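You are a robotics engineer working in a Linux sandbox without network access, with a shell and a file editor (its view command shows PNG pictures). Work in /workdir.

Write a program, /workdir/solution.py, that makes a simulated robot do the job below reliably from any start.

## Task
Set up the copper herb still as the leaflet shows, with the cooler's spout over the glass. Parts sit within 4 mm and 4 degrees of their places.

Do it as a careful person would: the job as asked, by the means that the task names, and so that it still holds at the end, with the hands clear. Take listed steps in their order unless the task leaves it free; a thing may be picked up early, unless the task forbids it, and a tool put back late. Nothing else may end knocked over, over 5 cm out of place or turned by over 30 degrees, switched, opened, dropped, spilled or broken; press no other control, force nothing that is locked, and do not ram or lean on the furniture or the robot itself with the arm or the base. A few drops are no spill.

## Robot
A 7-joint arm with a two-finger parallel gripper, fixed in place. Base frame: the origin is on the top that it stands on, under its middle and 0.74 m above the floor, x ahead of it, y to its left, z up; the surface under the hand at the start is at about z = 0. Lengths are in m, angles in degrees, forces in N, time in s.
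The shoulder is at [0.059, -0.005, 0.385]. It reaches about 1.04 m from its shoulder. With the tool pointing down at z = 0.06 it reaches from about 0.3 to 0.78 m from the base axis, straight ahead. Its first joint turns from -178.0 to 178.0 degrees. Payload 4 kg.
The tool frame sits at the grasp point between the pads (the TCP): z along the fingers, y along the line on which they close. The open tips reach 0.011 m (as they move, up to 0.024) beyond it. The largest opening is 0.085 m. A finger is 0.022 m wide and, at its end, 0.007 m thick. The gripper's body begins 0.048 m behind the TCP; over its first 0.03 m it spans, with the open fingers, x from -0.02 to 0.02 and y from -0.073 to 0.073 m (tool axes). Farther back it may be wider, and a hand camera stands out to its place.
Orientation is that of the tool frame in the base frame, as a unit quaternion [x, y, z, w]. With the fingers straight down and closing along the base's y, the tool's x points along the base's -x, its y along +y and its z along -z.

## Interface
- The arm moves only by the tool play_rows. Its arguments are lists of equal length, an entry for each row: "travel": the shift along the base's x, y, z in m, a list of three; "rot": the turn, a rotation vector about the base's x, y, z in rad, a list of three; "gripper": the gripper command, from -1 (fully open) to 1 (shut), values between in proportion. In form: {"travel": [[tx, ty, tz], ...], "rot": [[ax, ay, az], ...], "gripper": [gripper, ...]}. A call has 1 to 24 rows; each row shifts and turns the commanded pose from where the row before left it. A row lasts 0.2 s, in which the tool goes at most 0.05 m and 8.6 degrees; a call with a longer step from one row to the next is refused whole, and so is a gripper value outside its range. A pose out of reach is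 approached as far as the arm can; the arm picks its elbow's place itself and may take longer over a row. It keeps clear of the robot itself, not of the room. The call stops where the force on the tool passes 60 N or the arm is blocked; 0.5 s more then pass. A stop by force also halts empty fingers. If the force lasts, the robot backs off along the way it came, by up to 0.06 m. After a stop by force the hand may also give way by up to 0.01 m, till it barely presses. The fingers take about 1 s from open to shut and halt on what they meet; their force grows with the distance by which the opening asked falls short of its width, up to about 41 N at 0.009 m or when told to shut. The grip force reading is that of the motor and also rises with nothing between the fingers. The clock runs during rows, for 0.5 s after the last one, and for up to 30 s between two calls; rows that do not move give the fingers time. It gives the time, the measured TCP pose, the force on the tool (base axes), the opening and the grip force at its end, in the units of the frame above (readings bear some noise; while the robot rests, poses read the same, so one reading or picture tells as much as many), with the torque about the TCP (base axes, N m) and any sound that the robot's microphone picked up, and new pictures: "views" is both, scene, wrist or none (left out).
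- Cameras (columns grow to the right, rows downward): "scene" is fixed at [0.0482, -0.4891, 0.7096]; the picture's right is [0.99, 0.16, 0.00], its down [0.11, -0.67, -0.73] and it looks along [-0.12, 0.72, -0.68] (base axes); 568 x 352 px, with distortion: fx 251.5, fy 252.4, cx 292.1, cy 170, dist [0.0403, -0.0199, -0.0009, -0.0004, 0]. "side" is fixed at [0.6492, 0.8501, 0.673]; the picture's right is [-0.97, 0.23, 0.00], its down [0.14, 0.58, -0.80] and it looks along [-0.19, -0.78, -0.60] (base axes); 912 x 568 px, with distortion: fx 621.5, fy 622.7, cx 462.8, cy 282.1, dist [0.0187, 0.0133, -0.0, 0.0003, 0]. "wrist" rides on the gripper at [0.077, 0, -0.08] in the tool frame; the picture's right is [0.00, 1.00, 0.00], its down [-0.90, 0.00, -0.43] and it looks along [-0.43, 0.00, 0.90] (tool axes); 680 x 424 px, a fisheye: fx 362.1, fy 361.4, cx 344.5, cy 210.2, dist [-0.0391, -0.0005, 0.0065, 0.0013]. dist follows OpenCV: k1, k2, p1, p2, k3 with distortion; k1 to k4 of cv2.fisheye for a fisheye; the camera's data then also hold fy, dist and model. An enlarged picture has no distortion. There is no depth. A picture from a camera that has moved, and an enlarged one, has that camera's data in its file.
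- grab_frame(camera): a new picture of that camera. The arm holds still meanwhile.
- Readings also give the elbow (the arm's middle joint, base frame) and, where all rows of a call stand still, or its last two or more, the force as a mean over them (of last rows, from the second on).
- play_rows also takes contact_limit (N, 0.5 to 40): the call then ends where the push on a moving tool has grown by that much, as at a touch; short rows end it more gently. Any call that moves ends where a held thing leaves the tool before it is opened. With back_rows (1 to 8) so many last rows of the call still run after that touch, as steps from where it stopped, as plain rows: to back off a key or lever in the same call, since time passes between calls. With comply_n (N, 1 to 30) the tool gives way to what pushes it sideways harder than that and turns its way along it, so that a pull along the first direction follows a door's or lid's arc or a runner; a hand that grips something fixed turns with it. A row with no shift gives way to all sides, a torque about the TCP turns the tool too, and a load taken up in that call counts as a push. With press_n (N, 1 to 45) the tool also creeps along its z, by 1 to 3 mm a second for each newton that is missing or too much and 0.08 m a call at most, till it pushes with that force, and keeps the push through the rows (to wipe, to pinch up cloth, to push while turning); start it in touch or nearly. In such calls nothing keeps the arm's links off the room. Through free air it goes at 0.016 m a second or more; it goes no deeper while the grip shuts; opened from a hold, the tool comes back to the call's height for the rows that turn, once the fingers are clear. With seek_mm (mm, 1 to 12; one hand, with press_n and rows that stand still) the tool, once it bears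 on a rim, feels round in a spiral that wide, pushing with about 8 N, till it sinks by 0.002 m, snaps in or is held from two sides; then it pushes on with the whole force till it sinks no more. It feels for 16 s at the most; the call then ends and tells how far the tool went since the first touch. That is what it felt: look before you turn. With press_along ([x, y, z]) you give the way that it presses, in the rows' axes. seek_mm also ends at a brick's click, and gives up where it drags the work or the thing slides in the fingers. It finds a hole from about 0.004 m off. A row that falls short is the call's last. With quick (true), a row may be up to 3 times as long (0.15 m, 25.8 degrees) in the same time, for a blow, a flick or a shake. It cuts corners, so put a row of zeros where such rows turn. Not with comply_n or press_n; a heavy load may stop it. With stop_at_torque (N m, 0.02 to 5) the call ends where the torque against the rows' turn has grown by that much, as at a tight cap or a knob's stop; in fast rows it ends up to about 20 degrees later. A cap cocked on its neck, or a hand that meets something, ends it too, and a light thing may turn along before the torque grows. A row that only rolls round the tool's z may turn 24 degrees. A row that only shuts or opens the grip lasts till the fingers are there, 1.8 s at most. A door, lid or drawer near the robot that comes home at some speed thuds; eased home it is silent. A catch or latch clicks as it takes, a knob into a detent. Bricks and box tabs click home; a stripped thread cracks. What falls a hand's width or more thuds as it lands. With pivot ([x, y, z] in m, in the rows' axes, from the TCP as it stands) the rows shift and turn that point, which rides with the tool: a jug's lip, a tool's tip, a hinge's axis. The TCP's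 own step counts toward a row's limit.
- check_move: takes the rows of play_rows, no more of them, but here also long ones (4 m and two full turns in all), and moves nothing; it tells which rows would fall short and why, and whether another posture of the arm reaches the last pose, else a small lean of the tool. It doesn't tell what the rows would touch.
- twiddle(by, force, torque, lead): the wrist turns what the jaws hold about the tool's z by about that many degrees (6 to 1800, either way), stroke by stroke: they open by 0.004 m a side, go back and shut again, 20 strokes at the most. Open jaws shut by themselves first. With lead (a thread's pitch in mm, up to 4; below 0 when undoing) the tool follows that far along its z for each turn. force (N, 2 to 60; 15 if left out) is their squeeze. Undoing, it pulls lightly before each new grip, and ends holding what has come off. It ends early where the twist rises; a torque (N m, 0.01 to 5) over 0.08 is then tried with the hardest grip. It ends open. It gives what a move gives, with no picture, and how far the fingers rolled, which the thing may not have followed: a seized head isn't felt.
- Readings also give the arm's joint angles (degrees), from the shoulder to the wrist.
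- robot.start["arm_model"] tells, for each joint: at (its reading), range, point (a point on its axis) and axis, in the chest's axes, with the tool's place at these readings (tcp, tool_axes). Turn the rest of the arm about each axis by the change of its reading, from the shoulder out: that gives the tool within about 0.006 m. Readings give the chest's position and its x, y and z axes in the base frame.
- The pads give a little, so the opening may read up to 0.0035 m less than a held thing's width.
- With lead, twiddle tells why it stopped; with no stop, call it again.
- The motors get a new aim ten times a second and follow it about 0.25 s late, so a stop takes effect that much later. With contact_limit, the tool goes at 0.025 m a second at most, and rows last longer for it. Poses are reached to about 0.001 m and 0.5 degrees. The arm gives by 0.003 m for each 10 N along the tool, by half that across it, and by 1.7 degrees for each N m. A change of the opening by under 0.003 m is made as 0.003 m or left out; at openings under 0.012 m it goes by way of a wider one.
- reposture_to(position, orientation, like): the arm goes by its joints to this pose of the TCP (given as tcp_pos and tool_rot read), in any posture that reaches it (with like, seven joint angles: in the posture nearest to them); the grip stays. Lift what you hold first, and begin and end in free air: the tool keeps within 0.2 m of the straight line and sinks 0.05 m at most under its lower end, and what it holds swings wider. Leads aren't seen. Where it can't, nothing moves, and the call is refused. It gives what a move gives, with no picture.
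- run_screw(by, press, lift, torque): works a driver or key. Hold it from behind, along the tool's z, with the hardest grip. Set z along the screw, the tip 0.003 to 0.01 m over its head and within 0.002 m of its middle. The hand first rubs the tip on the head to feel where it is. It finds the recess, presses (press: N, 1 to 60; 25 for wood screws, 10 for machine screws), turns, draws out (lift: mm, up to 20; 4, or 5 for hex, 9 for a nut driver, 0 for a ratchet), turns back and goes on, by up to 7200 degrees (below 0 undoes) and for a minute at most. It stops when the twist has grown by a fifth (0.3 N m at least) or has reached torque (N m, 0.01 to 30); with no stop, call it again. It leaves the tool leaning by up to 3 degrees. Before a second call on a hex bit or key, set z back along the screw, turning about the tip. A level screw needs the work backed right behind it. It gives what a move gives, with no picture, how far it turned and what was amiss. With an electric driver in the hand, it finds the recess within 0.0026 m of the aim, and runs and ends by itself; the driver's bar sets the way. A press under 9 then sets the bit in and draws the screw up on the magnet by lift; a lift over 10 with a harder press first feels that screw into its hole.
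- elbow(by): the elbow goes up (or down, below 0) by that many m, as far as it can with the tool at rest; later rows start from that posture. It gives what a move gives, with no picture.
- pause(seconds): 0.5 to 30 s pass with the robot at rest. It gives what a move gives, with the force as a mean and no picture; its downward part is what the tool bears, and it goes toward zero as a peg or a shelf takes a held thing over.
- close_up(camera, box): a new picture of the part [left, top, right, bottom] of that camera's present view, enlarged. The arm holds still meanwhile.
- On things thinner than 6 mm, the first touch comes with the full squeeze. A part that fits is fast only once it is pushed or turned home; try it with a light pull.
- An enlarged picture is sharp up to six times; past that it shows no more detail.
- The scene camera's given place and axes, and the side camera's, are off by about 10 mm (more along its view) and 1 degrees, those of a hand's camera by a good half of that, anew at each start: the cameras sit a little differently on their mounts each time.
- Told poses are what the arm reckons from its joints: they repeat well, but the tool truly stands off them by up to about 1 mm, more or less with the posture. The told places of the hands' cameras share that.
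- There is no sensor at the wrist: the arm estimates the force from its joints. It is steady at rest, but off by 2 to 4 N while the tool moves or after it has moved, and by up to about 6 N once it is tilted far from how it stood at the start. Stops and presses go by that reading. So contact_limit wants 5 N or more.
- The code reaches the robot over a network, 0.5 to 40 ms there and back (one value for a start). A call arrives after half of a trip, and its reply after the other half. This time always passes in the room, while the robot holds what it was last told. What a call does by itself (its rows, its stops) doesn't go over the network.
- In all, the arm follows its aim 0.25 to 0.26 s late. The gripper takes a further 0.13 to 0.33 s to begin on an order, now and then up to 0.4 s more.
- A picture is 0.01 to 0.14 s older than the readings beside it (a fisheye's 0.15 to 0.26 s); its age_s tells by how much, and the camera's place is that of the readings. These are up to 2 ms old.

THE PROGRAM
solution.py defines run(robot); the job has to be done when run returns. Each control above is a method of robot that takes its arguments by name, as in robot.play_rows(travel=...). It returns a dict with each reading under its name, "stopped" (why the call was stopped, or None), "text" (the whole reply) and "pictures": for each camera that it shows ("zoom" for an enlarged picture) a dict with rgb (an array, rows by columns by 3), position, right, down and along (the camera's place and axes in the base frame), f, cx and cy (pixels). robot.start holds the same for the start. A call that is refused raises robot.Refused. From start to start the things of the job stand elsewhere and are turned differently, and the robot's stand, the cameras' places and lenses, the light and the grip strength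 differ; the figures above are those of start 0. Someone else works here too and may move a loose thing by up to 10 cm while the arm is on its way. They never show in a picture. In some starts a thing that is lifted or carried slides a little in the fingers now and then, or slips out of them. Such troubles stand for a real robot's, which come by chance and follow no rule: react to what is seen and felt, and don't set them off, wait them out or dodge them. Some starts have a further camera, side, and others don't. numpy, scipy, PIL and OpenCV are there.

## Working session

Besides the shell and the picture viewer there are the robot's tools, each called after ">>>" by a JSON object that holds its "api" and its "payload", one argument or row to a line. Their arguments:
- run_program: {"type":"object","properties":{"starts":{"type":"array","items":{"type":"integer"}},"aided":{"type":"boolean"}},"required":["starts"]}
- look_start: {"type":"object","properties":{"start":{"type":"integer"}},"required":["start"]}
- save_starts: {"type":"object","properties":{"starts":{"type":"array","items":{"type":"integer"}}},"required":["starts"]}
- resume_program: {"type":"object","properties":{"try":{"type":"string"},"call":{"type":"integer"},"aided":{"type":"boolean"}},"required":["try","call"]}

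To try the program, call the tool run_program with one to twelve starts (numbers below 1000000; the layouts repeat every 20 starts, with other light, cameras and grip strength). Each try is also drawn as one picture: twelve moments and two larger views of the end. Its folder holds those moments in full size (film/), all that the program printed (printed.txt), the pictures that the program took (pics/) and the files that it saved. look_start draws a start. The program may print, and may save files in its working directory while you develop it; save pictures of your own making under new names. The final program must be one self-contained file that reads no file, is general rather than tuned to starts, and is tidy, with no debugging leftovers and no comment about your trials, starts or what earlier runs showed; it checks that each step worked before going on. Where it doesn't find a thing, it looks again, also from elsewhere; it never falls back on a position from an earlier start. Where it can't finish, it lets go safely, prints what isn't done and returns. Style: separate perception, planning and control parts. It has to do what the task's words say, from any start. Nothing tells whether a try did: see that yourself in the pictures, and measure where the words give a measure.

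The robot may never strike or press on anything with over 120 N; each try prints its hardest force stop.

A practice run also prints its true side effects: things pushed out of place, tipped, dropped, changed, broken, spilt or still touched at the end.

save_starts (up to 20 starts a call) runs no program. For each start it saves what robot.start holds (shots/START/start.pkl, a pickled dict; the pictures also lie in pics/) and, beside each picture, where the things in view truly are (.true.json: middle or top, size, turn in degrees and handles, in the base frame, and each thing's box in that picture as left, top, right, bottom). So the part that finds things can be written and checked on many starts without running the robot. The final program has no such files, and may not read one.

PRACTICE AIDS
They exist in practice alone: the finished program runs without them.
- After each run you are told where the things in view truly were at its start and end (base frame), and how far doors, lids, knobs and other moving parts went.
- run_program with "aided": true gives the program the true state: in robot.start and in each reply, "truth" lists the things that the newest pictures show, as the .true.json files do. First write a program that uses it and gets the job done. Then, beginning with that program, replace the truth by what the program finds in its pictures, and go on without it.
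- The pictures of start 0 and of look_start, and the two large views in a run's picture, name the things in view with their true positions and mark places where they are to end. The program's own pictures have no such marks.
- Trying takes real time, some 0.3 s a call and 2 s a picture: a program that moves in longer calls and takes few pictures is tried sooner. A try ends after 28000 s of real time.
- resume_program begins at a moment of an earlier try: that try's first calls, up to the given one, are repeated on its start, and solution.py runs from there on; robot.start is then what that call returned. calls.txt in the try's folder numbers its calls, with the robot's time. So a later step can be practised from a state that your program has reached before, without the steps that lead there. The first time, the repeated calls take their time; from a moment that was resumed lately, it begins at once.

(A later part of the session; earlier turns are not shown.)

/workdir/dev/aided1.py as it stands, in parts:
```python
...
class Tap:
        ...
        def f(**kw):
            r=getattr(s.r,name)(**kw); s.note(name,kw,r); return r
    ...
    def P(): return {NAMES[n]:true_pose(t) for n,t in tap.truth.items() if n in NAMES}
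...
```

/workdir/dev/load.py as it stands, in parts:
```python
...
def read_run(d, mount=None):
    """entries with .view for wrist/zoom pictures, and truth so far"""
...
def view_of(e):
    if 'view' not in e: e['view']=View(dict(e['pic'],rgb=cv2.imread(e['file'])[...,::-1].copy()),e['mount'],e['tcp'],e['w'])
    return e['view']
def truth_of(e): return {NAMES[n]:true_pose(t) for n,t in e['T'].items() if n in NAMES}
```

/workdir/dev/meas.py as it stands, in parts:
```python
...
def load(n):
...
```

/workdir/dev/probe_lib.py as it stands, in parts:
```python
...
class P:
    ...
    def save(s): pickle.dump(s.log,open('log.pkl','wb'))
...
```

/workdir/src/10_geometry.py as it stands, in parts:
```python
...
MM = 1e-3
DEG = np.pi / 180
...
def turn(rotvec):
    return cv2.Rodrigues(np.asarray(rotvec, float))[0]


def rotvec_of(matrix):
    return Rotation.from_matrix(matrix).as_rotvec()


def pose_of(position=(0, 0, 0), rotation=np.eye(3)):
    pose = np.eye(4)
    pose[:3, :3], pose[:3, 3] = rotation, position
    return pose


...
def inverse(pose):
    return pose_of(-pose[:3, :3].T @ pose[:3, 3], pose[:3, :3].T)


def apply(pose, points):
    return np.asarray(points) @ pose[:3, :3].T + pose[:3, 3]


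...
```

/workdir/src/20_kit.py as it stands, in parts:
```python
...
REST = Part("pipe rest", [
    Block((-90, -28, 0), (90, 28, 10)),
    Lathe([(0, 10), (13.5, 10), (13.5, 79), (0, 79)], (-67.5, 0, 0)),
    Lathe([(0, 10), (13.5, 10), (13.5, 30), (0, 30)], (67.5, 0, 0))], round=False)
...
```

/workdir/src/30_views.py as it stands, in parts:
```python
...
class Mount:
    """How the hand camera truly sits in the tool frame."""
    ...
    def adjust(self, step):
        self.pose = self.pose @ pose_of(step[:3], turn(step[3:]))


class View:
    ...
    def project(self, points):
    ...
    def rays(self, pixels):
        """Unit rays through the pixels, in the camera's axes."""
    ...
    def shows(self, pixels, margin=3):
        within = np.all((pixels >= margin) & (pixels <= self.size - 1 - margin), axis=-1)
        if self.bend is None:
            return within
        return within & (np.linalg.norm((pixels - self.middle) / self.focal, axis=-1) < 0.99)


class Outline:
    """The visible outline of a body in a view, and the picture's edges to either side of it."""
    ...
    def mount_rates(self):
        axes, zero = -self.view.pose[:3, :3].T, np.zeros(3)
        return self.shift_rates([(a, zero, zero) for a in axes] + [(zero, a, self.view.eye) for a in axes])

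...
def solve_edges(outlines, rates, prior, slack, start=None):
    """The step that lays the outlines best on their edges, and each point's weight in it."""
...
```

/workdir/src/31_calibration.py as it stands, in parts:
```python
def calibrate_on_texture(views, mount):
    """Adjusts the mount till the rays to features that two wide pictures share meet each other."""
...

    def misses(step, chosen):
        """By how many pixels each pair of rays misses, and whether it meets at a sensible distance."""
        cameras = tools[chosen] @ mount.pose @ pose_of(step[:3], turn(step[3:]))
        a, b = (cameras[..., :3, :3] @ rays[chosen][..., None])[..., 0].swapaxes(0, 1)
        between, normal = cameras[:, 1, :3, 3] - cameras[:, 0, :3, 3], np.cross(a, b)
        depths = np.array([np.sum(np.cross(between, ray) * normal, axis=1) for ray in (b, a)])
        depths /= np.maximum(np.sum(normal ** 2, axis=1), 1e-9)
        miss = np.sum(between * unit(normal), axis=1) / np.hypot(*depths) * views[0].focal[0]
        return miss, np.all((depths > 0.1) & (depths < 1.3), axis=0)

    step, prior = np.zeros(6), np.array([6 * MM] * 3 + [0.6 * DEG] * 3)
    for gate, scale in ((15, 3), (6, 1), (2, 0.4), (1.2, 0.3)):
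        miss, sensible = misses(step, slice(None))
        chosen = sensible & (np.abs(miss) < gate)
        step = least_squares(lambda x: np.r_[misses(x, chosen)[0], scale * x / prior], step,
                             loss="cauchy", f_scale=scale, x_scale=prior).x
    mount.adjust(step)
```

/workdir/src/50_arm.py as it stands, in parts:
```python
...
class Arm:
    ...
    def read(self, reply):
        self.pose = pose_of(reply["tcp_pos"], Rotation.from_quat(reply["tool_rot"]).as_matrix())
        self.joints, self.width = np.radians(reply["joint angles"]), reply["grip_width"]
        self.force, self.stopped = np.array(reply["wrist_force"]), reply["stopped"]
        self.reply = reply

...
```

```bash
cd /workdir && cat src/40_planning.py dev/aided1.py dev/load.py
```

```text
# ======================================================================================
# Planning: postures, free room, routes and grips
# ======================================================================================

SHOULDER = np.array([0.06, 0.0, 0.0])
IMPOSSIBLE = 1e3


def polar_of(pose):
    """A tool pose as (radius, bearing, height, twist against the bearing, lean about x, lean about y)."""
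    x, y, z = pose[:3, 3] - SHOULDER
    qx, qy, qz, qw = Rotation.from_matrix(pose[:3, :3] @ DOWN).as_quat()
    bearing, azimuth = np.arctan2(y, x), 2 * np.arctan2(qz, qw)
    lean = rotvec_of(turn(-azimuth * EZ) @ pose[:3, :3] @ DOWN)
    return np.array([np.hypot(x, y), bearing, z, wrap(azimuth - bearing), lean[0], lean[1]])


def polar_pose(radius, bearing, height, twist, lean_x=0.0, lean_y=0.0):
    return pose_of(SHOULDER + radius * heading(bearing) + height * EZ,
                   turn((bearing + twist) * EZ) @ turn((lean_x, lean_y, 0)) @ DOWN)


def straight(start, goal, stride=0.03, swing=6 * DEG):
    """Poses on the straight way to a goal, without the first."""
    shift, spin = goal[:3, 3] - start[:3, 3], rotvec_of(goal[:3, :3] @ start[:3, :3].T)
    count = max(1, int(np.ceil(max(np.linalg.norm(shift) / stride, np.linalg.norm(spin) / swing))))
    return [pose_of(start[:3, 3] + share * shift, turn(share * spin) @ start[:3, :3])
            for share in np.arange(1, count + 1) / count]


def backed(pose, distance):
    return shifted(pose, -distance * pose[:3, 2])


class Kinematics:
    """The arm's joints, from its model; all methods work on stacks of postures and poses."""

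    def __init__(self, start):
        model = start["arm_model"]
        chest = pose_of(start["chest position"], np.transpose(start["chest axes"]))
        self.home = np.radians(model["at"])
        self.low, self.high = np.radians(model["range"]).T
        self.points, self.axes = apply(chest, model["point"]), unit(np.array(model["axis"]) @ chest[:3, :3].T)
        self.tool = chest @ pose_of(model["tcp"], Rotation.from_matrix(np.transpose(model["tool_axes"])).as_matrix())
        self.twists = np.zeros((7, 4, 4))
        self.twists[:, :3, :3] = np.cross(np.eye(3), self.axes[:, None])
        self.twists[:, :3, 3] = np.cross(self.points, self.axes)

    def forward(self, joints):
        """The tool's poses, and the points and axes of the joints."""
        angle = (joints - self.home)[..., None, None]
        frames = np.eye(4) + np.sin(angle) * self.twists + (1 - np.cos(angle)) * (self.twists @ self.twists)
        for k in range(1, 7):
            frames[:, k] = frames[:, k - 1] @ frames[:, k]
        points = (frames[..., :3, :3] @ self.points[..., None])[..., 0] + frames[..., :3, 3]
        return frames[:, -1] @ self.tool, points, (frames[..., :3, :3] @ self.axes[..., None])[..., 0]

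    def approach(self, joints, goals, rounds, free=np.ones(7)):
        """Least joint motion toward the goals, as the robot makes it; also the distance that is left."""
        for _ in range(rounds):
            tools, points, axes = self.forward(joints)
            spin = Rotation.from_matrix(goals[:, :3, :3] @ tools[:, :3, :3].swapaxes(1, 2)).as_rotvec()
            error = np.hstack([goals[:, :3, 3] - tools[:, :3, 3], 0.3 * spin])
            rates = np.concatenate([np.cross(axes, tools[:, None, :3, 3] - points), 0.3 * axes], -1) * free[:, None]
            step = (rates @ np.linalg.solve(rates.swapaxes(1, 2) @ rates + 1e-4 * np.eye(6), error[..., None]))[..., 0]
            step /= np.maximum(1, np.abs(step).max(axis=1, keepdims=True) / 0.4)
            joints = np.clip(joints + step, self.low, self.high)
        return joints, np.linalg.norm(error, axis=1)

    def postures(self, goals, swing=0.0):
        """Elbow-up postures for the goals, and their strain."""
        polar = np.array([polar_of(goal) for goal in goals])
        seeds = np.tile([0, 0.6, swing, 1.5, 0, 1.0, 0], (len(goals), 1))
        seeds[:, 0], seeds[:, 6] = polar[:, 1], polar[:, 3]
        joints, miss = self.approach(seeds, np.array(goals), 16, free=np.arange(7) != 2)
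        return joints, self.strain(joints, miss)

    def strain(self, joints, miss):
        """How near the postures come to a joint's stop, the stretched arm or the straight wrist."""
        room = np.minimum(joints - self.low, self.high - joints)
        room[:, 3] = np.minimum(room[:, 3] + 2 * DEG, joints[:, 3] - 12 * DEG)
        room = np.column_stack([room, joints[:, 5] - 5 * DEG])
        cost = np.sum(np.maximum(1 - room / (25 * DEG), 0) ** 2, axis=1) * 3
        return cost + IMPOSSIBLE * ((miss > 2 * MM) | (room.min(axis=1) < 4 * DEG))

    def rehearse(self, joints, poses):
        """The posture at the end of a way, and the worst strain on it."""
        joints, worst = joints[None], 0.0
        for pose in poses:
            joints, miss = self.approach(joints, pose[None], 3)
            worst = max(worst, self.strain(joints, miss)[0])
        return joints[0], worst


class Relief:
    """How high things stand over each spot of the table."""
    CELL = 5 * MM
    CORNER, SHAPE = np.array([-0.4, -1.15]), (320, 460)
    PENALTIES = ((0, 100.0), (1, 12.0), (2, 4.0), (4, 1.5), (6, 0.5))

    def __init__(self, bodies, clutter=None):
        known = np.zeros(self.SHAPE, np.float32)
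        for part, pose in bodies:
            points = apply(pose, part.skin)
            np.maximum.at(known, self.cells(points), points[:, 2])
        heights = known if clutter is None else np.maximum(known, clutter)
        self.layers = [(self.grown(heights, cells), cost) for cells, cost in self.PENALTIES]
        self.solid = self.grown(known, 0)

    @classmethod
    def cells(cls, points):
        index = np.clip((points[..., :2] - cls.CORNER) / cls.CELL + 0.5, 0, np.array(cls.SHAPE) - 1).astype(int)
        return index[..., 0], index[..., 1]

    @classmethod
    def grown(cls, heights, cells):
        wide = cv2.dilate(heights, cv2.getStructuringElement(cv2.MORPH_ELLIPSE, (2 * cells + 1,) * 2))
        return np.where(wide > 0, wide + 0.7 * cells * cls.CELL, 0) + 3 * MM

    def crowding(self, poses, points):
        """For each pose, how near points that ride with it come to other things."""
        placed = points @ poses[:, :3, :3].swapaxes(1, 2) + poses[:, None, :3, 3]
        cells, z = self.cells(placed), placed[..., 2]
        cost = IMPOSSIBLE * (z < self.solid[cells]).any(axis=1)
        for heights, penalty in self.layers:
            cost = cost + penalty * np.sqrt(np.minimum((z < heights[cells]).sum(axis=1) + 0.0, 40) / 10)
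        return cost

    def lacking(self, poses, points):
        """By how much each pose has to rise to pass well over everything."""
        placed = points @ poses[:, :3, :3].swapaxes(1, 2) + poses[:, None, :3, 3]
        return np.maximum(self.layers[-1][0][self.cells(placed)] + 20 * MM - placed[..., 2], 0).max(axis=1)


@functools.lru_cache(maxsize=None)
def hand_points(opening):
    return np.vstack([solid.surface(12 * MM if solid.bound < 0.1 else 25 * MM) for solid in hand_solids(opening)])


def route(start, twist, goal, relief, points):
    """A way round the robot and over everything; twist is the reading of the last joint at the start."""
    first, last = polar_of(start), polar_of(goal)
    first[3] = twist + wrap(first[3] - twist)
    change = last - first
    length = np.linalg.norm([change[0], change[1] * max(first[0], last[0]), change[2]])
    swing = np.hypot(change[1] + change[3], np.linalg.norm(change[4:]))
    count = int(max(length / 0.03, swing / (6 * DEG))) + 1
    poses = np.array([polar_pose(*(first + share * change)) for share in np.linspace(0, 1, count + 1)])
    lift = ndimage.maximum_filter1d(relief.lacking(poses, points), 3)
    steps = np.abs(np.subtract.outer(np.arange(count + 1), np.arange(count + 1)))
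    poses[:, 2, 3] += np.max(lift - 0.02 * steps, axis=1)
    corners = [start, *poses, goal]
    return [pose for a, b in zip(corners, corners[1:]) if max(gap_between(a, b)) > 1e-4
            for pose in straight(a, b, 0.045, 8 * DEG)]


def grip_on(part, pitch, side=1, roll=0.0):
    """The tool's pose in the part's frame, pitched about the closing line, from either side."""
    rotation = turn((0 if side > 0 else np.pi) * EZ) @ DOWN @ turn(pitch * EY)
    if roll:
        rotation = turn(roll * unit(np.subtract(PIPE_PATH[6], PIPE_PATH[5]))) @ rotation
    tip = tip_reach(part.width)
    tool = pose_of(part.hold - (tip - 14 * MM) * rotation[:, 2], rotation)
    lowest = apply(tool, [(-11 * MM, 0, tip), (11 * MM, 0, tip)])[:, 2].min()
    return shifted(tool, max(part.floor - lowest, 0) * EZ)


def opening_for(part):
    return min(part.width + 24 * MM, WIDEST)


@dataclass
class Plan:
    """How one part is taken and set down: the tool's poses at both ends."""
    pick: np.ndarray
    place: np.ndarray
    posture: np.ndarray


class Planner:
    HOVER, LIFT = 0.09, 0.04

    def __init__(self, start):
        self.kinematics = Kinematics(start)

    def grips(self, part):
        """Grips (the tool's pose in the part's frame) with their cost."""
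        pitches = np.radians([0, -12, 12, -24, 24, -34, 34, -44, 44, -54, 54, 64])
        if part is PIPE:
            return [(grip_on(part, pitch - side * 19.5 * DEG, side, roll * DEG), (pitch / 0.5) ** 2)
                    for side in (-1, 1) for roll in (-25, 25) for pitch in pitches[:9]]
        return [(grip_on(part, pitch, side), (pitch / 0.5) ** 2)
                for side in ((1, -1) if part is STAND else (1,)) for pitch in pitches]

    def rate(self, tools, relief, opening, swing=0.0):
        """Cost and posture of reaching down to each tool pose from where it hovers."""
        tools = np.array(tools)
        joints, cost = self.kinematics.postures([backed(tool, self.HOVER) for tool in tools], swing)
        cost += self.kinematics.strain(*self.kinematics.approach(joints, tools, 6))
        able = np.flatnonzero(cost < IMPOSSIBLE)
        if len(able):
            cost[able] += np.max([relief.crowding(np.array([backed(tool, back) for tool in tools[able]]),
                                                  hand_points(opening)) for back in (0, 0.03, 0.06)], axis=0)
        return cost, joints

    def transfer(self, part, here, there, relief, joints_now):
        """The best plan to move a part from here to there, or None."""
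        grips = self.grips(part)
        yaws = np.array([upright(0, 0, 0, yaw) for yaw in np.arange(0, 360 if part is not PIPE else 1, 15) * DEG])
        held = np.array([yaws @ grip for grip, _ in grips])
        picks, places = (pose @ held.reshape(-1, 4, 4) for pose in (here, there))
        for swing in (0.0, -0.6, 0.6):
            pick_cost, joints = self.rate(picks, relief, opening_for(part), swing)
            place_cost, ends = self.rate(places, relief, opening_for(part), swing)
            pick_cost += np.repeat([cost for _, cost in grips], len(yaws)) + 0.05 * np.abs(joints[:, 6] - joints_now[6])
            pairs = [(pick_cost[i] + place_cost[j] + 0.2 * abs(joints[i, 6] - ends[j, 6]), i, j)
                     for i in np.flatnonzero(pick_cost < IMPOSSIBLE)
                     for j in (range(i - i % len(yaws), i - i % len(yaws) + len(yaws)) if part.round else [i])]
            for cost, i, j in sorted(pairs)[:40]:
                if cost < IMPOSSIBLE and self.feasible(part, here, picks[i], places[j], joints[i], relief):
                    print(f"   plan {part.name}: cost {cost:.1f} pick {pick_cost[i]:.1f} q {np.degrees(joints[i]).round()} -> {np.degrees(ends[j]).round()}")  # DEV
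                    return Plan(picks[i], places[j], joints[i])
        return None

    def load_points(self, part, held):
        """The hand and what it holds (its pose in the tool frame), as points in the tool frame."""
        return np.vstack([hand_points(part.width), apply(held, part.skin[::5])])

    def feasible(self, part, here, pick, place, joints, relief):
        lifted, above = shifted(pick, self.LIFT * EZ), shifted(place, self.LIFT * EZ)
        way = straight(backed(pick, self.HOVER), pick) + straight(pick, lifted)
        way += route(lifted, joints[6], above, relief, self.load_points(part, inverse(pick) @ here))
        way += straight(above, place) + straight(place, backed(place, 0.05))
        return self.kinematics.rehearse(joints, way)[1] < IMPOSSIBLE

    def lookout(self, point, distance, relief, joints_now, seen_from=(), screens=(), slant=30 * DEG):
        """A pose and posture from which the camera has a clear view of a point, unlike the views so far."""
        tools = []
        for azimuth, pitch in itertools.product(np.arange(0, 360, 20) * DEG, np.radians([-20, 0, 20, 40, 55, 70])):
            rotation = turn(azimuth * EZ) @ DOWN @ turn(pitch * EY)
            ahead = apply(Mount.NOMINAL, distance * unit(np.array([0, -0.1, 1])))
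            tools.append(pose_of(point - rotation @ ahead, rotation))
        tools = np.array(tools)
        joints, cost = self.kinematics.postures(tools)
        eyes = (tools @ Mount.NOMINAL)[:, :3, 3]
        sights = unit(eyes - point)
        cost += relief.crowding(tools, hand_points(WIDEST)) + 400 * relief.lacking(tools, hand_points(WIDEST))
        cost += 0.3 * np.abs(joints[:, 6] - joints_now[6]) + 4 * (np.arccos(sights[:, 2]) - slant) ** 2
        for earlier in seen_from:
            cost += 6 * np.maximum(1 - np.linalg.norm(sights - unit(earlier - point), axis=1) / 0.9, 0)
        for k in np.flatnonzero(cost < IMPOSSIBLE):
            cost[k] += 10 * hidden(point + 0.015 * np.array([EX, -EX, EY, -EY, EZ]), eyes[k], screens).mean()
        best = cost.argmin()
        return (tools[best], joints[best]) if cost[best] < IMPOSSIBLE else None

import pickle
np.set_printoptions(precision=1,suppress=True,linewidth=200)
class Tap:
    """logs every call"""
    def __init__(s, robot): s.r=robot; s.start=robot.start; s.Refused=robot.Refused; s.log=[]; s.tag='start'; s.truth={}; s.last=robot.start; s.note('start',{},robot.start)
    def note(s,name,kw,r):
        if 'tcp_pos' in r: s.last=r
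        for t in r.get('truth') or []: s.truth[t['name']]=t
        e={k:v for k,v in r.items() if k not in('pictures','arm_model')}; e.update(call=len(s.log),name=name,tag=s.tag,tcp=s.last['tcp_pos'],rot=s.last['tool_rot'],w=s.last['grip_width'],
            pics={c:{k:v for k,v in p.items() if k!='rgb'} for c,p in (r.get('pictures') or {}).items()}); s.log.append(e)
    def __getattr__(s,name):
        def f(**kw):
            r=getattr(s.r,name)(**kw); s.note(name,kw,r); return r
        return f
NAMES={'still base':BASE,'spirit burner':BURNER,'liqueur glass':GLASS,'iron pot stand':STAND,'copper still pot':POT,'herb basket':BASKET,'copper onion dome':DOME,'copper cooler':COOLER,'swan neck pipe':PIPE,'pipe rest':REST}
def true_pose(t):
    part=NAMES[t['name']]; p=upright(*t['centre'][:2],t['foot_top_z'][0]-part.skin[:,2].min(),t['yaw']*DEG)
    return p@upright({BASE:-.09,COOLER:-.0205}.get(part,0),0)
def run(robot):
    tap=Tap(robot)
    try: job(tap)
    finally: pickle.dump(tap.log,open('log.pkl','wb'))
def job(tap):
    arm=Arm(tap); pl=Planner(tap.start); K=pl.kinematics; first=View(tap.start['pictures']['wrist'],arm.mount,0)
    def P(): return {NAMES[n]:true_pose(t) for n,t in tap.truth.items() if n in NAMES}
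    def T(part): t=[t for n,t in tap.truth.items() if NAMES.get(n) is part][0]; return t['centre'],t['foot_top_z'],t['yaw'],t['tilt']
    def rel(skip=None): return Relief([(k,v) for k,v in P().items() if k is not skip]+[(PEDESTAL,np.eye(4))])
    def show(tag): print('  ',tag,'#%d'%(len(tap.log)-1),'z %.1f'%(arm.pose[2,3]/MM),'F',arm.force,'w %.1f'%(arm.width/MM),arm.reply['gripper_force'],(arm.stopped or '')[:70],{k:v for k,v in arm.reply.items() if k not in ('stopped','text','time','tcp_pos','tool_rot','wrist_force','moment','grip_width','gripper_force','joint angles','elbow','pictures','truth','chest position','chest axes','mean force',"joints allow a turn about the tool's z of")} or '')
    def go(goal,q=None,high=0.3):
        if q is None: q=K.postures([goal])[0][0]
        up=shifted(goal,max(high-goal[2,3],0)*EZ); a=shifted(arm.pose,max(high-arm.pose[2,3],0)*EZ)
        arm.follow(straight(arm.pose,a)+route(a,arm.joints[6],up,rel(),hand_points(WIDEST)))
        qq=K.approach(q[None],up[None],10)[0][0]
        if np.abs(arm.joints-qq).max()>28*DEG: arm.reposture(up,qq)
        if up[2,3]>goal[2,3]: arm.glide(goal)
    def zoom(tag,part,pose,pose2=None,pad=1.15):
        tap.tag=tag; first.told=arm.pose@Mount.NOMINAL; X=apply(pose,part.skin)
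        if pose2 is not None: X=np.vstack([X,apply(pose2,part.skin[part.skin[:,2]<part.skin[:,2].min()+0.01]*[1.3,1.3,1])])
        u=np.clip(first.project(X),0,first.size); c=(u.min(0)+u.max(0))/2; h=max((u.max(0)-u.min(0)).max()/2*pad+14,57)
        arm.enlarged(np.r_[np.maximum(c-h,0),np.minimum(c+h,first.size)])
    def overview(): tap.pause(seconds=2); tap.tag='overview'; tap.grab_frame(camera='side' if 'side' in tap.start['pictures'] else 'scene'); arm.picture()
    sgn=-1 if arm.pose[1,3]>0 else 1
    for b,r,z,rho,p in [(sgn*b,.5,.38,0,30) for b in(-80,-40,0,40,80)]+[(sgn*b,.38,.38,rho,10) for b,rho in((60,90),(20,90),(-20,-90),(-60,-90))]:
        go(polar_pose(r,b*DEG,z,rho*DEG,0,-p*DEG)); tap.tag='survey'; arm.picture()
    eyes=[]
    for k in range(3):
        g,q=pl.lookout(apply(P()[BASE],(0.095,0,0.04)),0.3,rel(),arm.joints,eyes); go(g,q); eyes.append((g@Mount.NOMINAL)[:3,3]); zoom('base',BASE,P()[BASE],pad=1)
    for part,(x,z) in ((BURNER,(0,15)),(GLASS,(202,15)),(STAND,(0,15)),(POT,(0,66)),(BASKET,(0,132)),(DOME,(0,166)),(COOLER,(135,100.4)),(PIPE,(67.5,175))):
        def target():
            p=P(); t=p[BASE]@upright(x*MM,0,z*MM)
            if part in(POT,BASKET,DOME): t[:2,3]=p[{POT:STAND,BASKET:POT,DOME:BASKET}[part]][:2,3]
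            if part is PIPE: a,b=p[DOME][:3,3],p[COOLER][:3,3]; t=upright(*(a+b)[:2]/2,z*MM,np.arctan2(*(b-a)[1::-1]))
            return t
        def lost(where):
            if arm.width>0.003 and not arm.stopped: return False
            w=arm.width; print('LOST',part.name,where,arm.stopped,arm.pose[:3,3]/MM,w); overview(); print('    at',T(part),'from',here[:3,3]/MM); arm.jaws(WIDEST); arm.glide(shifted(arm.pose,0.08*EZ)); return True
        for k in range(5):
            if T(part)[3]>10: print('TIPPED',T(part)); return
            here=P()[part]; plan=pl.transfer(part,here,target(),rel(part),arm.joints)
            arm.asked=opening_for(part); go(backed(plan.pick,pl.HOVER),plan.posture,0.27); tap.tag='hover '+part.name; arm.picture(); stage='hover'
            if gap_between(here,P()[part])[0]<0.002:
                zoom('hover '+part.name,part,here); arm.glide(plan.pick,0.015); zoom('open '+part.name,part,here); stage='down'
                if gap_between(here,P()[part])[0]>0.002: arm.glide(backed(arm.pose,0.09))
            if gap_between(here,P()[part])[0]>0.002:
                overview(); print('MOVED',part.name,stage,(P()[part]-here)[:3,3]/MM,T(part),yaw_of(here)/DEG); continue
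            arm.jaws(0)
            if lost('shut'): continue
            zoom('shut '+part.name,part,here); held=inverse(arm.pose)@here; h0=inverse(arm.pose)@P()[part]
            arm.glide(shifted(arm.pose,pl.LIFT*EZ),0.01)
            if lost('lift'): continue
            zoom('lift '+part.name,part,arm.pose@held); h1=inverse(arm.pose)@P()[part]
            place=plan.place@inverse(plan.pick)@here@inverse(held); above=shifted(place,pl.LIFT*EZ)
            arm.follow(route(arm.pose,arm.joints[6],above,rel(part),pl.load_points(part,held)))
            if lost('carry'): continue
            zoom('above '+part.name,part,arm.pose@held,target()); now=P()[part]; h2=inverse(arm.pose)@now
            if max(gap_between(h0,h1)[0],gap_between(h0,h2)[0])>0.0025 or T(part)[3]>1: print('SLIDE',part.name,(h1-h0)[:3,3]/MM,(h2-h0)[:3,3]/MM,T(part)[3],gap_between(h0,h2)[1]/DEG)
            d=target()[:3,3]-now[:3,3]; goal=shifted(arm.pose,d)
            arm.glide(shifted(goal,0.02*EZ),0.01)
            if lost('near'): continue
            arm.glide(shifted(goal,-0.012*EZ),0.0015,contact_limit=6); err=(arm.pose[:3,3]-goal[:3,3])/MM; tap.tag='touch '+part.name
            if abs(err[2])>1.5 or not arm.stopped or 'force' not in arm.stopped: show('TOUCH '+part.name+str(err))
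            arm.jaws(part.width+0.016); arm.glide(backed(arm.pose,0.08),0.015); zoom('done '+part.name,part,target(),target())
            if gap_between(P()[part],target())[0]>0.002 or T(part)[3]>0: print('END',part.name,T(part),(P()[part]-target())[:3,3]/MM)
            break
    c=target()[:3,3]
    for rho in (-90,0,90):
        g=polar_pose(*polar_of(pose_of(c,DOWN))[:2],0.42,rho*DEG,0,10*DEG); g=shifted(g,0.12*unit(g[:3,0]*[1,1,0])); go(g,high=0.4); tap.tag='end'; arm.enlarged([150,0,540,390])
import glob, pickle, sys, json, time, os
for f in sorted(glob.glob('/workdir/src/[1-5]*.py')): exec(compile(open(f).read(),f,'exec'))
sys.path.insert(0,'/workdir/dev'); from mont import montage
np.set_printoptions(precision=2,suppress=True,linewidth=200)
NAMES={'still base':BASE,'spirit burner':BURNER,'liqueur glass':GLASS,'iron pot stand':STAND,'copper still pot':POT,'herb basket':BASKET,'copper onion dome':DOME,'copper cooler':COOLER,'swan neck pipe':PIPE,'pipe rest':REST}
def true_pose(t):
    part=NAMES[t['name']]; p=upright(*t['centre'][:2],t['foot_top_z'][0]-part.skin[:,2].min(),t['yaw']*DEG)
    return p@upright({BASE:-.09,COOLER:-.0205}.get(part,0),0)
def layout(s):
    th={}
    for c in ('scene','side','wrist'):
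        for t in json.load(open(f'/workdir/shots/{s%20}/pics/000_{c}.true.json'))['things']:
            if t['name'] in NAMES: th[NAMES[t['name']]]=true_pose(t)
    return th
def read_run(d, mount=None):
    """entries with .view for wrist/zoom pictures, and truth so far"""
    L=pickle.load(open(f'{d}/log.pkl','rb')); mount=mount or Mount(); T={}; out=[]
    files={c:sorted(glob.glob(f'{d}/pics/*_{c}.png')) for c in('wrist','zoom')}; n={c:0 for c in files}
    for e in L:
        for t in e.get('truth') or []: T[t['name']]=t
        for c,p in e['pics'].items():
            if c in files:
                f=files[c][n[c]]; n[c]+=1; out.append(dict(e,cam=c,file=f,pic=p,T=dict(T),mount=mount))
    return out,mount
def view_of(e):
    if 'view' not in e: e['view']=View(dict(e['pic'],rgb=cv2.imread(e['file'])[...,::-1].copy()),e['mount'],e['tcp'],e['w'])
    return e['view']
def truth_of(e): return {NAMES[n]:true_pose(t) for n,t in e['T'].items() if n in NAMES}
```

```bash
cd /workdir && cat dev/t_show.py dev/t_cal.py dev/t_col.py dev/mont.py; ls runs/009_start3 runs/009_start3/pics | head -40; cat shots/0/pics/000_wrist.json; python -c "
import json
for t in json.load(open('shots/0/pics/000_side.true.json'))['things']: print(t)"
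```

```text
exec(open('/workdir/dev/load.py').read())
E,m=read_run(sys.argv[1]); S=[e for e in E if e['cam']==sys.argv[2] and any(e['tag'].startswith(t) for t in sys.argv[5:])]
S.sort(key=lambda e:[e['tag'].startswith(t) for t in sys.argv[5:]].index(True))
cv2.imwrite('v/a.jpg',montage([cv2.imread(e['file']) for e in S],int(sys.argv[3]),float(sys.argv[4]),[e['tag'] for e in S]),[1,90])
exec(open('/workdir/dev/load.py').read())
for d in sorted(glob.glob('runs/00[89]_*')):
    E,m=read_run(d); V=[view_of(e) for e in E if e['tag']=='survey']; t=time.time(); calibrate_on_texture(V,m); f=inverse(Mount.NOMINAL)@m.pose
    print(d,f[:3,3]/MM,rotvec_of(f[:3,:3])/DEG,round(time.time()-t,1)); np.save(d+'/sift.npy',m.pose)
ims=[]
for e in [E[2]]+[e for e in E if e['tag'] in('above pipe','above pot stand','above cooler')]:
    v=view_of(e); im=v.rgb[...,::-1].copy(); im[v.open_mask==0]=im[v.open_mask==0]//2+(100,0,0); ims.append(im)
cv2.imwrite('v/a.jpg',montage(ims,4,0.6))
exec(open('/workdir/dev/load.py').read())
rows=[]
for d in sorted(glob.glob('runs/00[89]_*')):
    E,m=read_run(d); S=[e for e in E if e['tag']=='survey']; P=truth_of(S[-1]); 
    if 'wood' :
        px=np.vstack([view_of(e).rgb[60:280:4,100:580:4].reshape(-1,3) for e in S]).astype(float)
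    print(d,[np.median(view_of(e).rgb[100:280,200:480].reshape(-1,3),0).astype(int).tolist() for e in S][:9])
import sys, cv2, numpy as np, os
def montage(ims, cols, scale=1.0, labels=None):
    h=max(i.shape[0] for i in ims); w=max(i.shape[1] for i in ims); out=[]
    for k,i in enumerate(ims):
        c=np.zeros((h,w,3),np.uint8); c[:i.shape[0],:i.shape[1]]=i
        if labels: cv2.putText(c,str(labels[k]),(5,22),0,0.7,(255,0,255),2)
        out.append(c)
    while len(out)%cols: out.append(np.zeros_like(out[0]))
    m=np.vstack([np.hstack(out[i:i+cols]) for i in range(0,len(out),cols)])
    return m if scale==1 else cv2.resize(m,None,fx=scale,fy=scale,interpolation=cv2.INTER_AREA)
if __name__=='__main__':
    out,cols,scale=sys.argv[1],int(sys.argv[2]),float(sys.argv[3]); fs=sys.argv[4:]
    cv2.imwrite(out,montage([cv2.imread(f) for f in fs],cols,scale,[os.path.basename(f)[:-4] for f in fs]),[1,92])
runs/009_start3:
calls.txt
film
film.png
log.pkl
pics
printed.txt
sift.npy
solution.py

runs/009_start3/pics:
000_scene.json
000_scene.png
000_side.json
000_side.png
000_wrist.json
000_wrist.png
003_wrist.json
003_wrist.png
005_wrist.json
005_wrist.png
008_wrist.json
008_wrist.png
012_wrist.json
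012_wrist.png
014_wrist.json
014_wrist.png
018_wrist.json
018_wrist.png
021_wrist.json
021_wrist.png
027_wrist.json
027_wrist.png
029_wrist.json
029_wrist.png
033_zoom.json
033_zoom.png
037_zoom.json
037_zoom.png
041_zoom.json
{"position": [0.4466, 0.1501, 0.4206], "right": [0.0011, 1.0, 0.0003], "down": [0.9038, -0.0011, 0.428], "along": [0.428, -0.0002, -0.9038], "f": 362.1, "cx": 344.5, "cy": 210.2, "fy": 361.4, "dist": [-0.0391, -0.0005, 0.0065, 0.0013], "model": "fisheye", "age_s": 0.202}{'name': 'still base', 'centre': [0.355, 0.136, 0.058], 'size': [0.3, 0.124, 0.116], 'yaw': 127.0, 'tilt': 0, 'foot_top_z': [0.0, 0.116], 'box': [449, 280, 646, 404]}
{'name': 'spirit burner', 'centre': [0.512, 0.245, 0.02], 'size': [0.048, 0.048, 0.04], 'yaw': -6.0, 'tilt': 0, 'foot_top_z': [0.0, 0.04], 'box': [448, 381, 481, 415]}
{'name': 'iron pot stand', 'centre': [0.684, 0.347, 0.029], 'size': [0.089, 0.089, 0.058], 'yaw': -154.0, 'tilt': 0, 'foot_top_z': [0.0, 0.058], 'box': [309, 428, 387, 518]}
{'name': 'copper still pot', 'centre': [0.68, 0.142, 0.047], 'size': [0.11, 0.11, 0.094], 'yaw': -151.0, 'tilt': 0, 'foot_top_z': [0.0, 0.094], 'box': [303, 314, 378, 393]}
{'name': 'herb basket', 'centre': [0.811, 0.286, 0.022], 'size': [0.056, 0.056, 0.043], 'yaw': -132.0, 'tilt': 0, 'foot_top_z': [0.0, 0.043], 'box': [219, 428, 268, 482]}
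{'name': 'copper onion dome', 'centre': [0.153, -0.149, 0.044], 'size': [0.082, 0.082, 0.088], 'yaw': 145.0, 'tilt': 0, 'foot_top_z': [0.0, 0.088], 'box': [571, 192, 613, 239]}
{'name': 'liqueur glass', 'centre': [0.231, -0.259, 0.034], 'size': [0.048, 0.048, 0.068], 'yaw': 147.0, 'tilt': 0, 'foot_top_z': [0.0, 0.068], 'box': [528, 177, 551, 215]}
{'name': 'copper cooler', 'centre': [0.391, -0.158, 0.053], 'size': [0.099, 0.058, 0.105], 'yaw': -104.0, 'tilt': 0, 'foot_top_z': [0.0, 0.105], 'box': [462, 202, 493, 259]}
{'name': 'swan neck pipe', 'centre': [0.546, -0.008, 0.074], 'size': [0.153, 0.018, 0.112], 'yaw': -136.0, 'tilt': 0, 'foot_top_z': [0.018, 0.13], 'box': [379, 244, 439, 289]}
{'name': 'pipe rest', 'centre': [0.546, -0.008, 0.04], 'size': [0.18, 0.056, 0.079], 'yaw': -136.0, 'tilt': 0, 'foot_top_z': [0.0, 0.079], 'box': [367, 265, 453, 335]}
```

```bash
cd /workdir && python dev/t_show.py runs/009_start3 wrist 3 1 survey 2>&1 | tail -3
```

```text
(no output)
```

View /workdir/v/a.jpg

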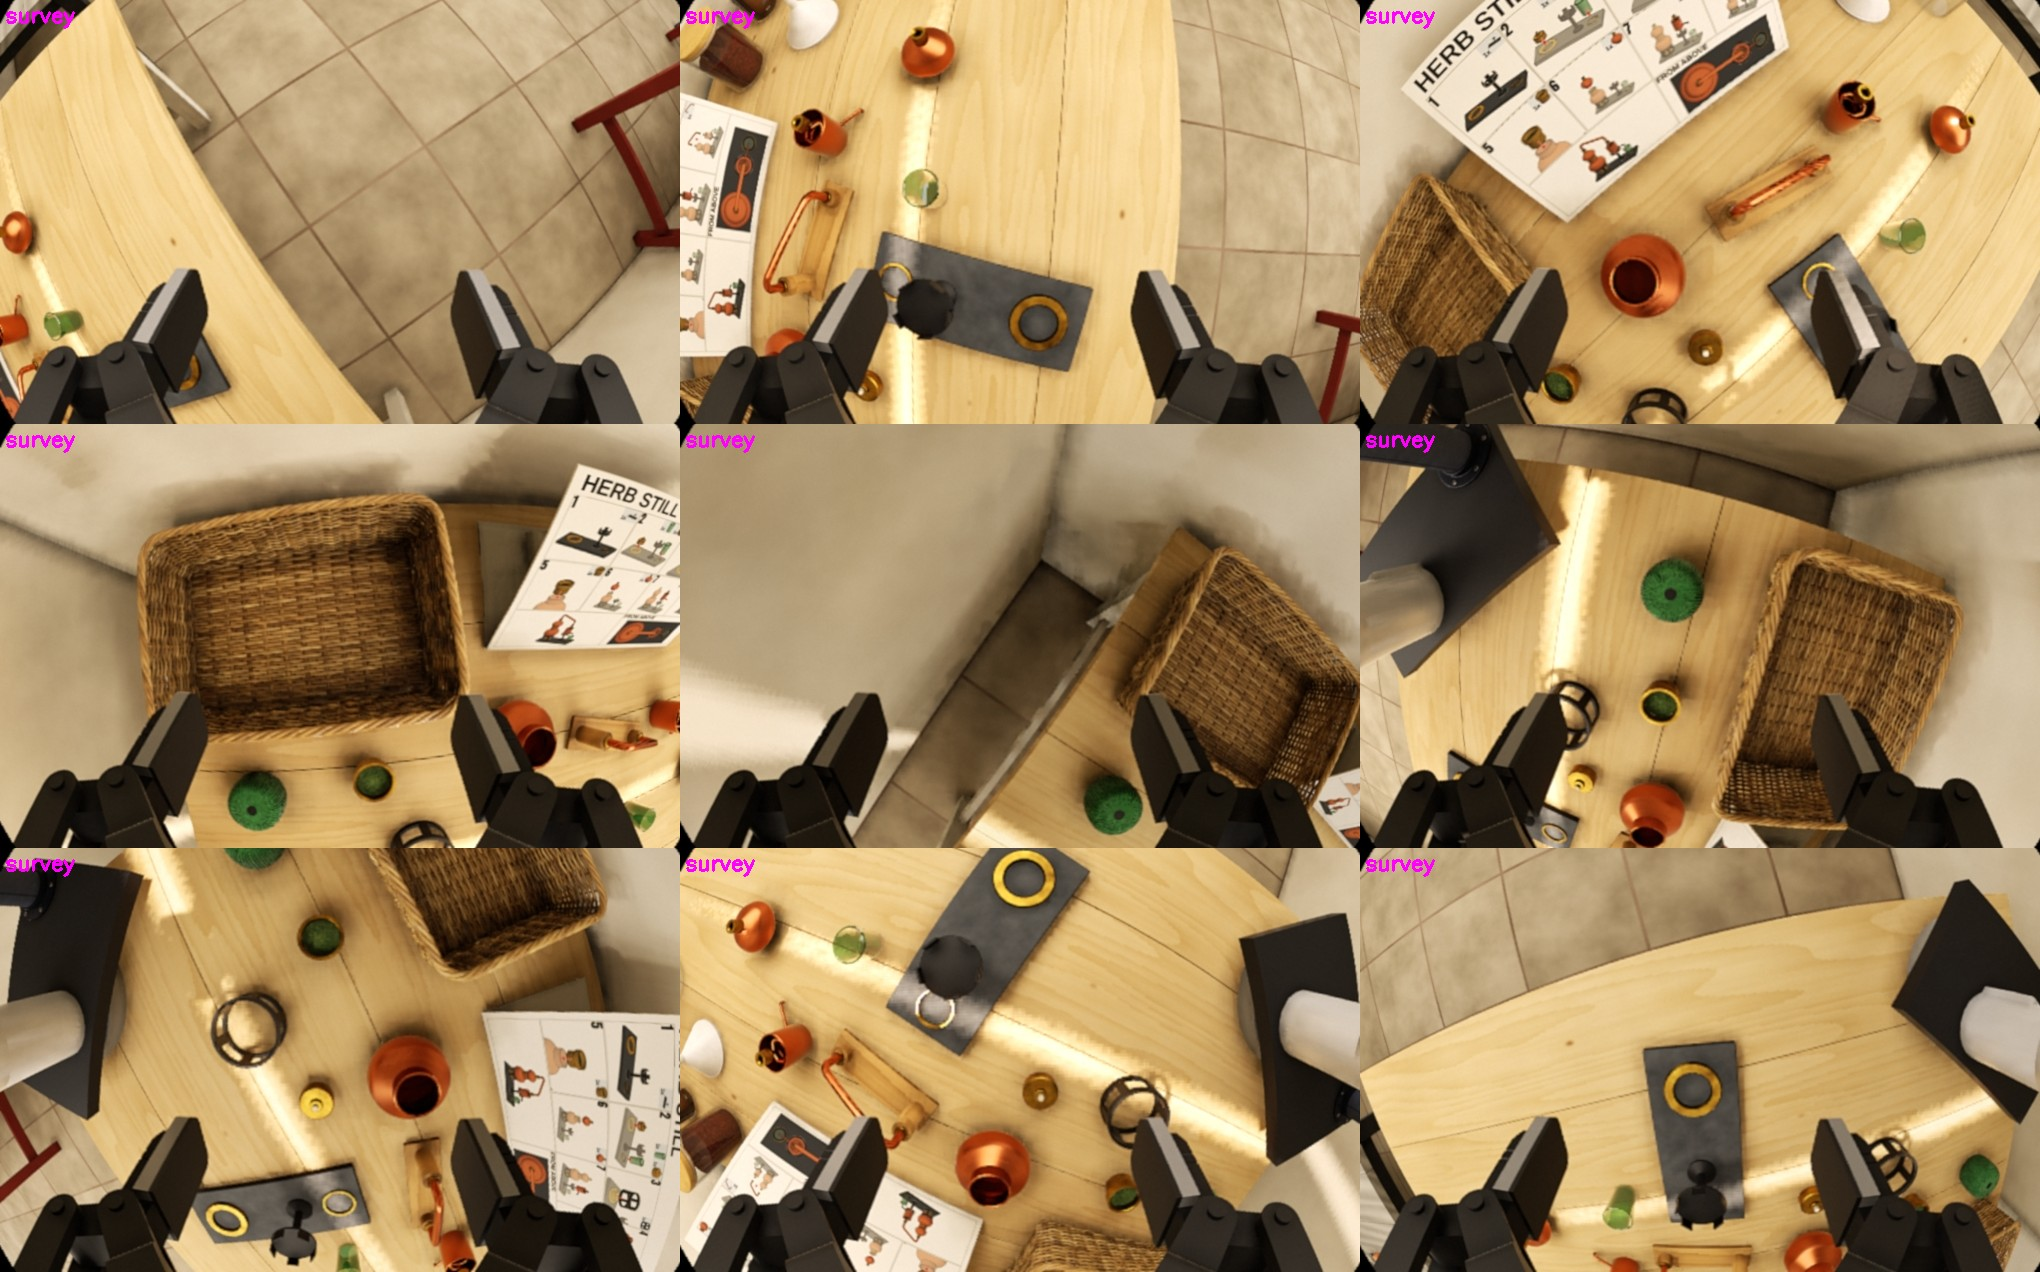

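View /workdir/start0/pics/000_side.png

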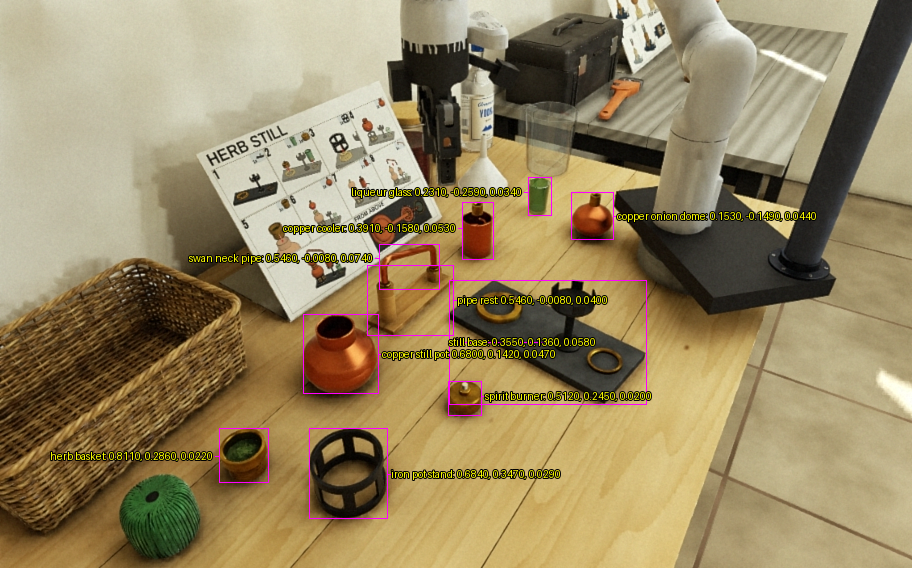

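```bash
cd /workdir && python - <<'EOF'
import re
s=open('src/31_calibration.py').read()
s=s[:s.index('    def misses(step, chosen):')]+'''    def misses(step, chosen):
        """By how many pixels each pair of rays misses each other and the table, and if it meets at all."""
        cameras = tools[chosen] @ mount.pose @ pose_of(step[:3], turn(step[3:]))
        (a, b), eyes = (cameras[..., :3, :3] @ rays[chosen][..., None])[..., 0].swapaxes(0, 1), cameras[..., :3, 3]
        between, normal = eyes[:, 1] - eyes[:, 0], np.cross(a, b)
        sine = np.maximum(np.linalg.norm(normal, axis=1), 1e-5)
        depths = np.array([np.sum(np.cross(between, ray) * normal, axis=1) for ray in (b, a)]) / sine ** 2
        height = eyes[:, 0, 2] + depths[0] * a[:, 2]
        scale = views[0].focal[0] / np.hypot(*depths)
        return (np.sum(between * normal, axis=1) / sine * scale, height * sine * scale,
                np.all((depths > 0.1) & (depths < 1.3), axis=0) & (sine > 0.15))

    step, prior = np.zeros(6), np.array([6 * MM] * 3 + [0.6 * DEG] * 3)
    for gate, scale in ((15, 3), (6, 1), (2, 0.4), (1.2, 0.3)):
        miss, height, sensible = misses(step, slice(None))
        chosen = sensible & (np.abs(miss) < gate)
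        on_table = np.abs(height[chosen]) < 1.5 * gate

        def residuals(x):
            miss, height, _ = misses(x, chosen)
            return np.r_[miss, height[on_table], scale * x / prior]

        step = least_squares(residuals, step, loss="cauchy", f_scale=scale, x_scale=prior).x
    print('   sift', len(rays), chosen.sum(), on_table.sum())  # DEV
    mount.adjust(step)
'''
open('src/31_calibration.py','w').write(s)
EOF
cat > dev/t_cal.py <<'EOF'
exec(open('/workdir/dev/load.py').read())
def truth_cal(E,m):
    S=[e for e in E if e['tag'] in('survey','base') or (e['tag'].startswith('hover') and e['cam']=='zoom')]
    for reach,slack in ((12,5),(6,2.5),(4,1),(3,0.6)):
        O=[]
        for e in S:
            v=view_of(e); P=truth_of(e)
            for p,pose in P.items():
                if p in (REST,): continue
                if not v.shows(v.project(apply(pose,p.skin[::40]))).any(): continue
                o=Outline(v,p.solids,pose,reach*MM,[(q.solids,x) for q,x in P.items() if q is not p],4*MM)
                if len(o.points)>10: O.append(o)
        step,merit,info=solve_edges(O,[o.mount_rates() for o in O],[6*MM]*3+[.6*DEG]*3,slack*MM); m.adjust(step)
def sh(m): f=inverse(Mount.NOMINAL)@m.pose; return np.r_[f[:3,3]/MM,rotvec_of(f[:3,:3])/DEG]
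for d in sorted(glob.glob('runs/00[89]_*')):
    E,m=read_run(d); V=[view_of(e) for e in E if e['tag']=='survey']; t=time.time(); calibrate_on_texture(V,m); a=sh(m); np.save(d+'/sift.npy',m.pose); t=time.time()-t
    if not os.path.exists(d+'/true.npy'): truth_cal(E,m); np.save(d+'/true.npy',m.pose)
    m.pose=np.load(d+'/true.npy'); print(d,sh(m),'sift err',a-sh(m),round(t,1),flush=True)
EOF
time python dev/t_cal.py
```

```text
   sift 1004 259 17
runs/008_start0 [-1.05 -5.06 -7.69 -0.05  0.1   0.48] sift err [ 4.17  0.53 14.04  0.14 -0.54  0.13] 0.8
   sift 901 324 14
runs/008_start13 [-0.46  0.24 -8.86  0.35 -0.1  -0.82] sift err [ 0.88 -0.02  0.88  0.03 -0.04 -0.02] 0.8
   sift 1098 296 28
runs/008_start19 [-6.21 -0.24  4.92 -0.38 -0.02  0.41] sift err [-1.1  -2.19 20.79 -0.01 -0.16 -0.22] 0.7
   sift 1057 251 52
runs/008_start5 [-0.31  4.63 -0.37  0.03  0.29  0.18] sift err [-5.81 -4.22 19.2   0.63 -0.13 -0.52] 0.7
   sift 1043 380 22
runs/009_start1 [-5.12  3.88 27.02  0.79 -0.61 -1.2 ] sift err [-4.9  -7.11 19.55 -1.2   0.81  0.34] 0.8
   sift 835 375 55
runs/009_start2 [-7.56  4.61 22.21  0.69 -0.46 -0.23] sift err [-5.82 -7.56 29.6  -0.92  0.4  -0.16] 0.6
   sift 1066 374 39
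runs/009_start3 [ 5.44  1.42 -0.01 -0.63  0.12 -0.07] sift err [ 6.49 -3.92 23.02 -0.08 -0.31  0.29] 0.6
   sift 1073 282 16
runs/009_start4 [-2.88  1.67  5.93 -0.31 -0.17  0.27] sift err [ 7.46 -1.82 17.71  0.31 -0.44  0.28] 0.6
   sift 882 241 35
runs/009_start6 [ 2.61  2.41 -6.45  0.47  0.06 -0.22] sift err [-4.63 -8.53 26.65 -0.24 -0.17 -0.78] 0.7
   sift 1232 432 23
runs/009_start7 [ 3.01 -8.91  3.18  0.62  0.64  0.07] sift err [ 5.58 -6.89 17.25 -0.63  0.03  0.07] 0.7
   sift 1174 442 16
runs/009_start8 [-2.35  4.42 -7.89 -0.04  0.67 -0.36] sift err [ 3.62 -1.51  6.69 -0.04 -0.2   0.26] 0.7
   sift 931 229 17
runs/009_start9 [-8.31 -6.6  -9.08 -0.07  0.58  0.04] sift err [ 7.97  1.06 13.11  0.6  -1.01 -0.03] 0.6
real	0m47.197s
user	0m49.725s
sys	0m0.846s
```

```bash
cd /workdir && rm runs/*/true.npy; cat > dev/t_cal.py <<'EOF'
exec(open('/workdir/dev/load.py').read())
def outl(e,reach):
    v=view_of(e); P=truth_of(e); O=[]
    for p,pose in P.items():
        if p in (REST,): continue
        if not v.shows(v.project(apply(pose,p.skin[::40]))).any(): continue
        o=Outline(v,p.solids,pose,reach*MM,[(q.solids,x) for q,x in P.items() if q is not p],4*MM)
        if len(o.points)>10: O.append(o)
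    return O
def truth_cal(E,m):
    S=[e for e in E if e['tag'] in('survey','base') or (e['tag'].startswith('hover') and e['cam']=='zoom')]
    for reach,slack in ((20,8),(12,5),(6,2.5),(4,1),(3,0.6)):
        O=[o for e in S for o in outl(e,reach)]
        step,merit,info=solve_edges(O,[o.mount_rates() for o in O],[6*MM]*3+[.6*DEG]*3,slack*MM); m.adjust(step)
    return merit.mean()
def sh(m): f=inverse(Mount.NOMINAL)@m.pose; return np.r_[f[:3,3]/MM,rotvec_of(f[:3,:3])/DEG]
for d in sorted(glob.glob('runs/00[89]_*')):
    E,m=read_run(d); q=truth_cal(E,m); np.save(d+'/true.npy',m.pose); R=[]
    for e in E:
        if e['tag']=='survey':
            O=outl(e,6)
            if O and sum(len(o.points) for o in O)>200:
                step,merit,info=solve_edges(O,[o.mount_rates()[:,3:] for o in O],[.6*DEG]*3,1.5*MM); R.append(round(np.linalg.norm(step)/DEG,2))
    print(d,sh(m),round(q,2),np.array(R),flush=True)
EOF
time python dev/t_cal.py
```

```text
runs/008_start0 [-1.04 -5.05 -7.69 -0.05  0.1   0.48] 0.52 [0.06 0.07 0.17 0.15 0.46 0.2  0.32 0.35]
runs/008_start13 [-0.46  0.24 -8.86  0.35 -0.1  -0.82] 0.53 [0.18 0.08 0.17 0.14 0.06 0.11 0.27]
runs/008_start19 [-6.61 -0.65  4.55 -0.46  0.05  0.48] 0.4 [0.38 0.3  0.42 1.66 0.19 0.36 0.09 0.28]
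runs/008_start5 [-0.31  4.59 -0.36  0.02  0.29  0.18] 0.45 [0.2  0.51 0.03 0.26 0.28 0.09 0.82 0.5 ]
runs/009_start1 [-4.67  4.75  0.06 -0.5   0.37  0.06] 0.48 [0.15 0.11 0.4  0.24 0.28 0.1  0.11 0.14 0.21]
runs/009_start2 [-6.3   1.77  8.66 -0.33 -0.27  0.22] 0.44 [0.21 0.17 0.22 0.23 0.27 0.24 0.39]
runs/009_start3 [ 5.44  1.42 -0.02 -0.64  0.12 -0.07] 0.49 [0.32 0.11 0.09 0.15 0.21 0.06 0.06 0.05]
runs/009_start4 [-2.89  1.68  5.93 -0.31 -0.17  0.27] 0.45 [0.6  0.05 0.11 0.43 0.19 0.21]
runs/009_start6 [ 2.61  2.41 -6.44  0.47  0.06 -0.22] 0.49 [0.39 0.27 0.49 0.23 0.23 0.14 0.11]
runs/009_start7 [  1.06  -1.98 -12.12   0.4    0.49  -0.45] 0.42 [0.17 0.53 0.24 0.2  0.21 0.72 0.22 0.15]
runs/009_start8 [-2.35  4.42 -7.88 -0.04  0.67 -0.36] 0.53 [0.22 0.21 0.19 0.17 0.19 0.21 0.22 0.05]
runs/009_start9 [-8.32 -6.59 -9.09 -0.06  0.58  0.04] 0.46 [0.33 0.14 0.13 0.28 0.28 0.27 0.61 0.28]
real	1m1.794s
user	1m2.427s
sys	0m0.413s
```

```bash
cd /workdir && python dev/mont.py v/a.jpg 4 0.88 $(for i in $(seq 0 19); do echo shots/$i/pics/000_scene.png; done)
```

```text
(no output)
```

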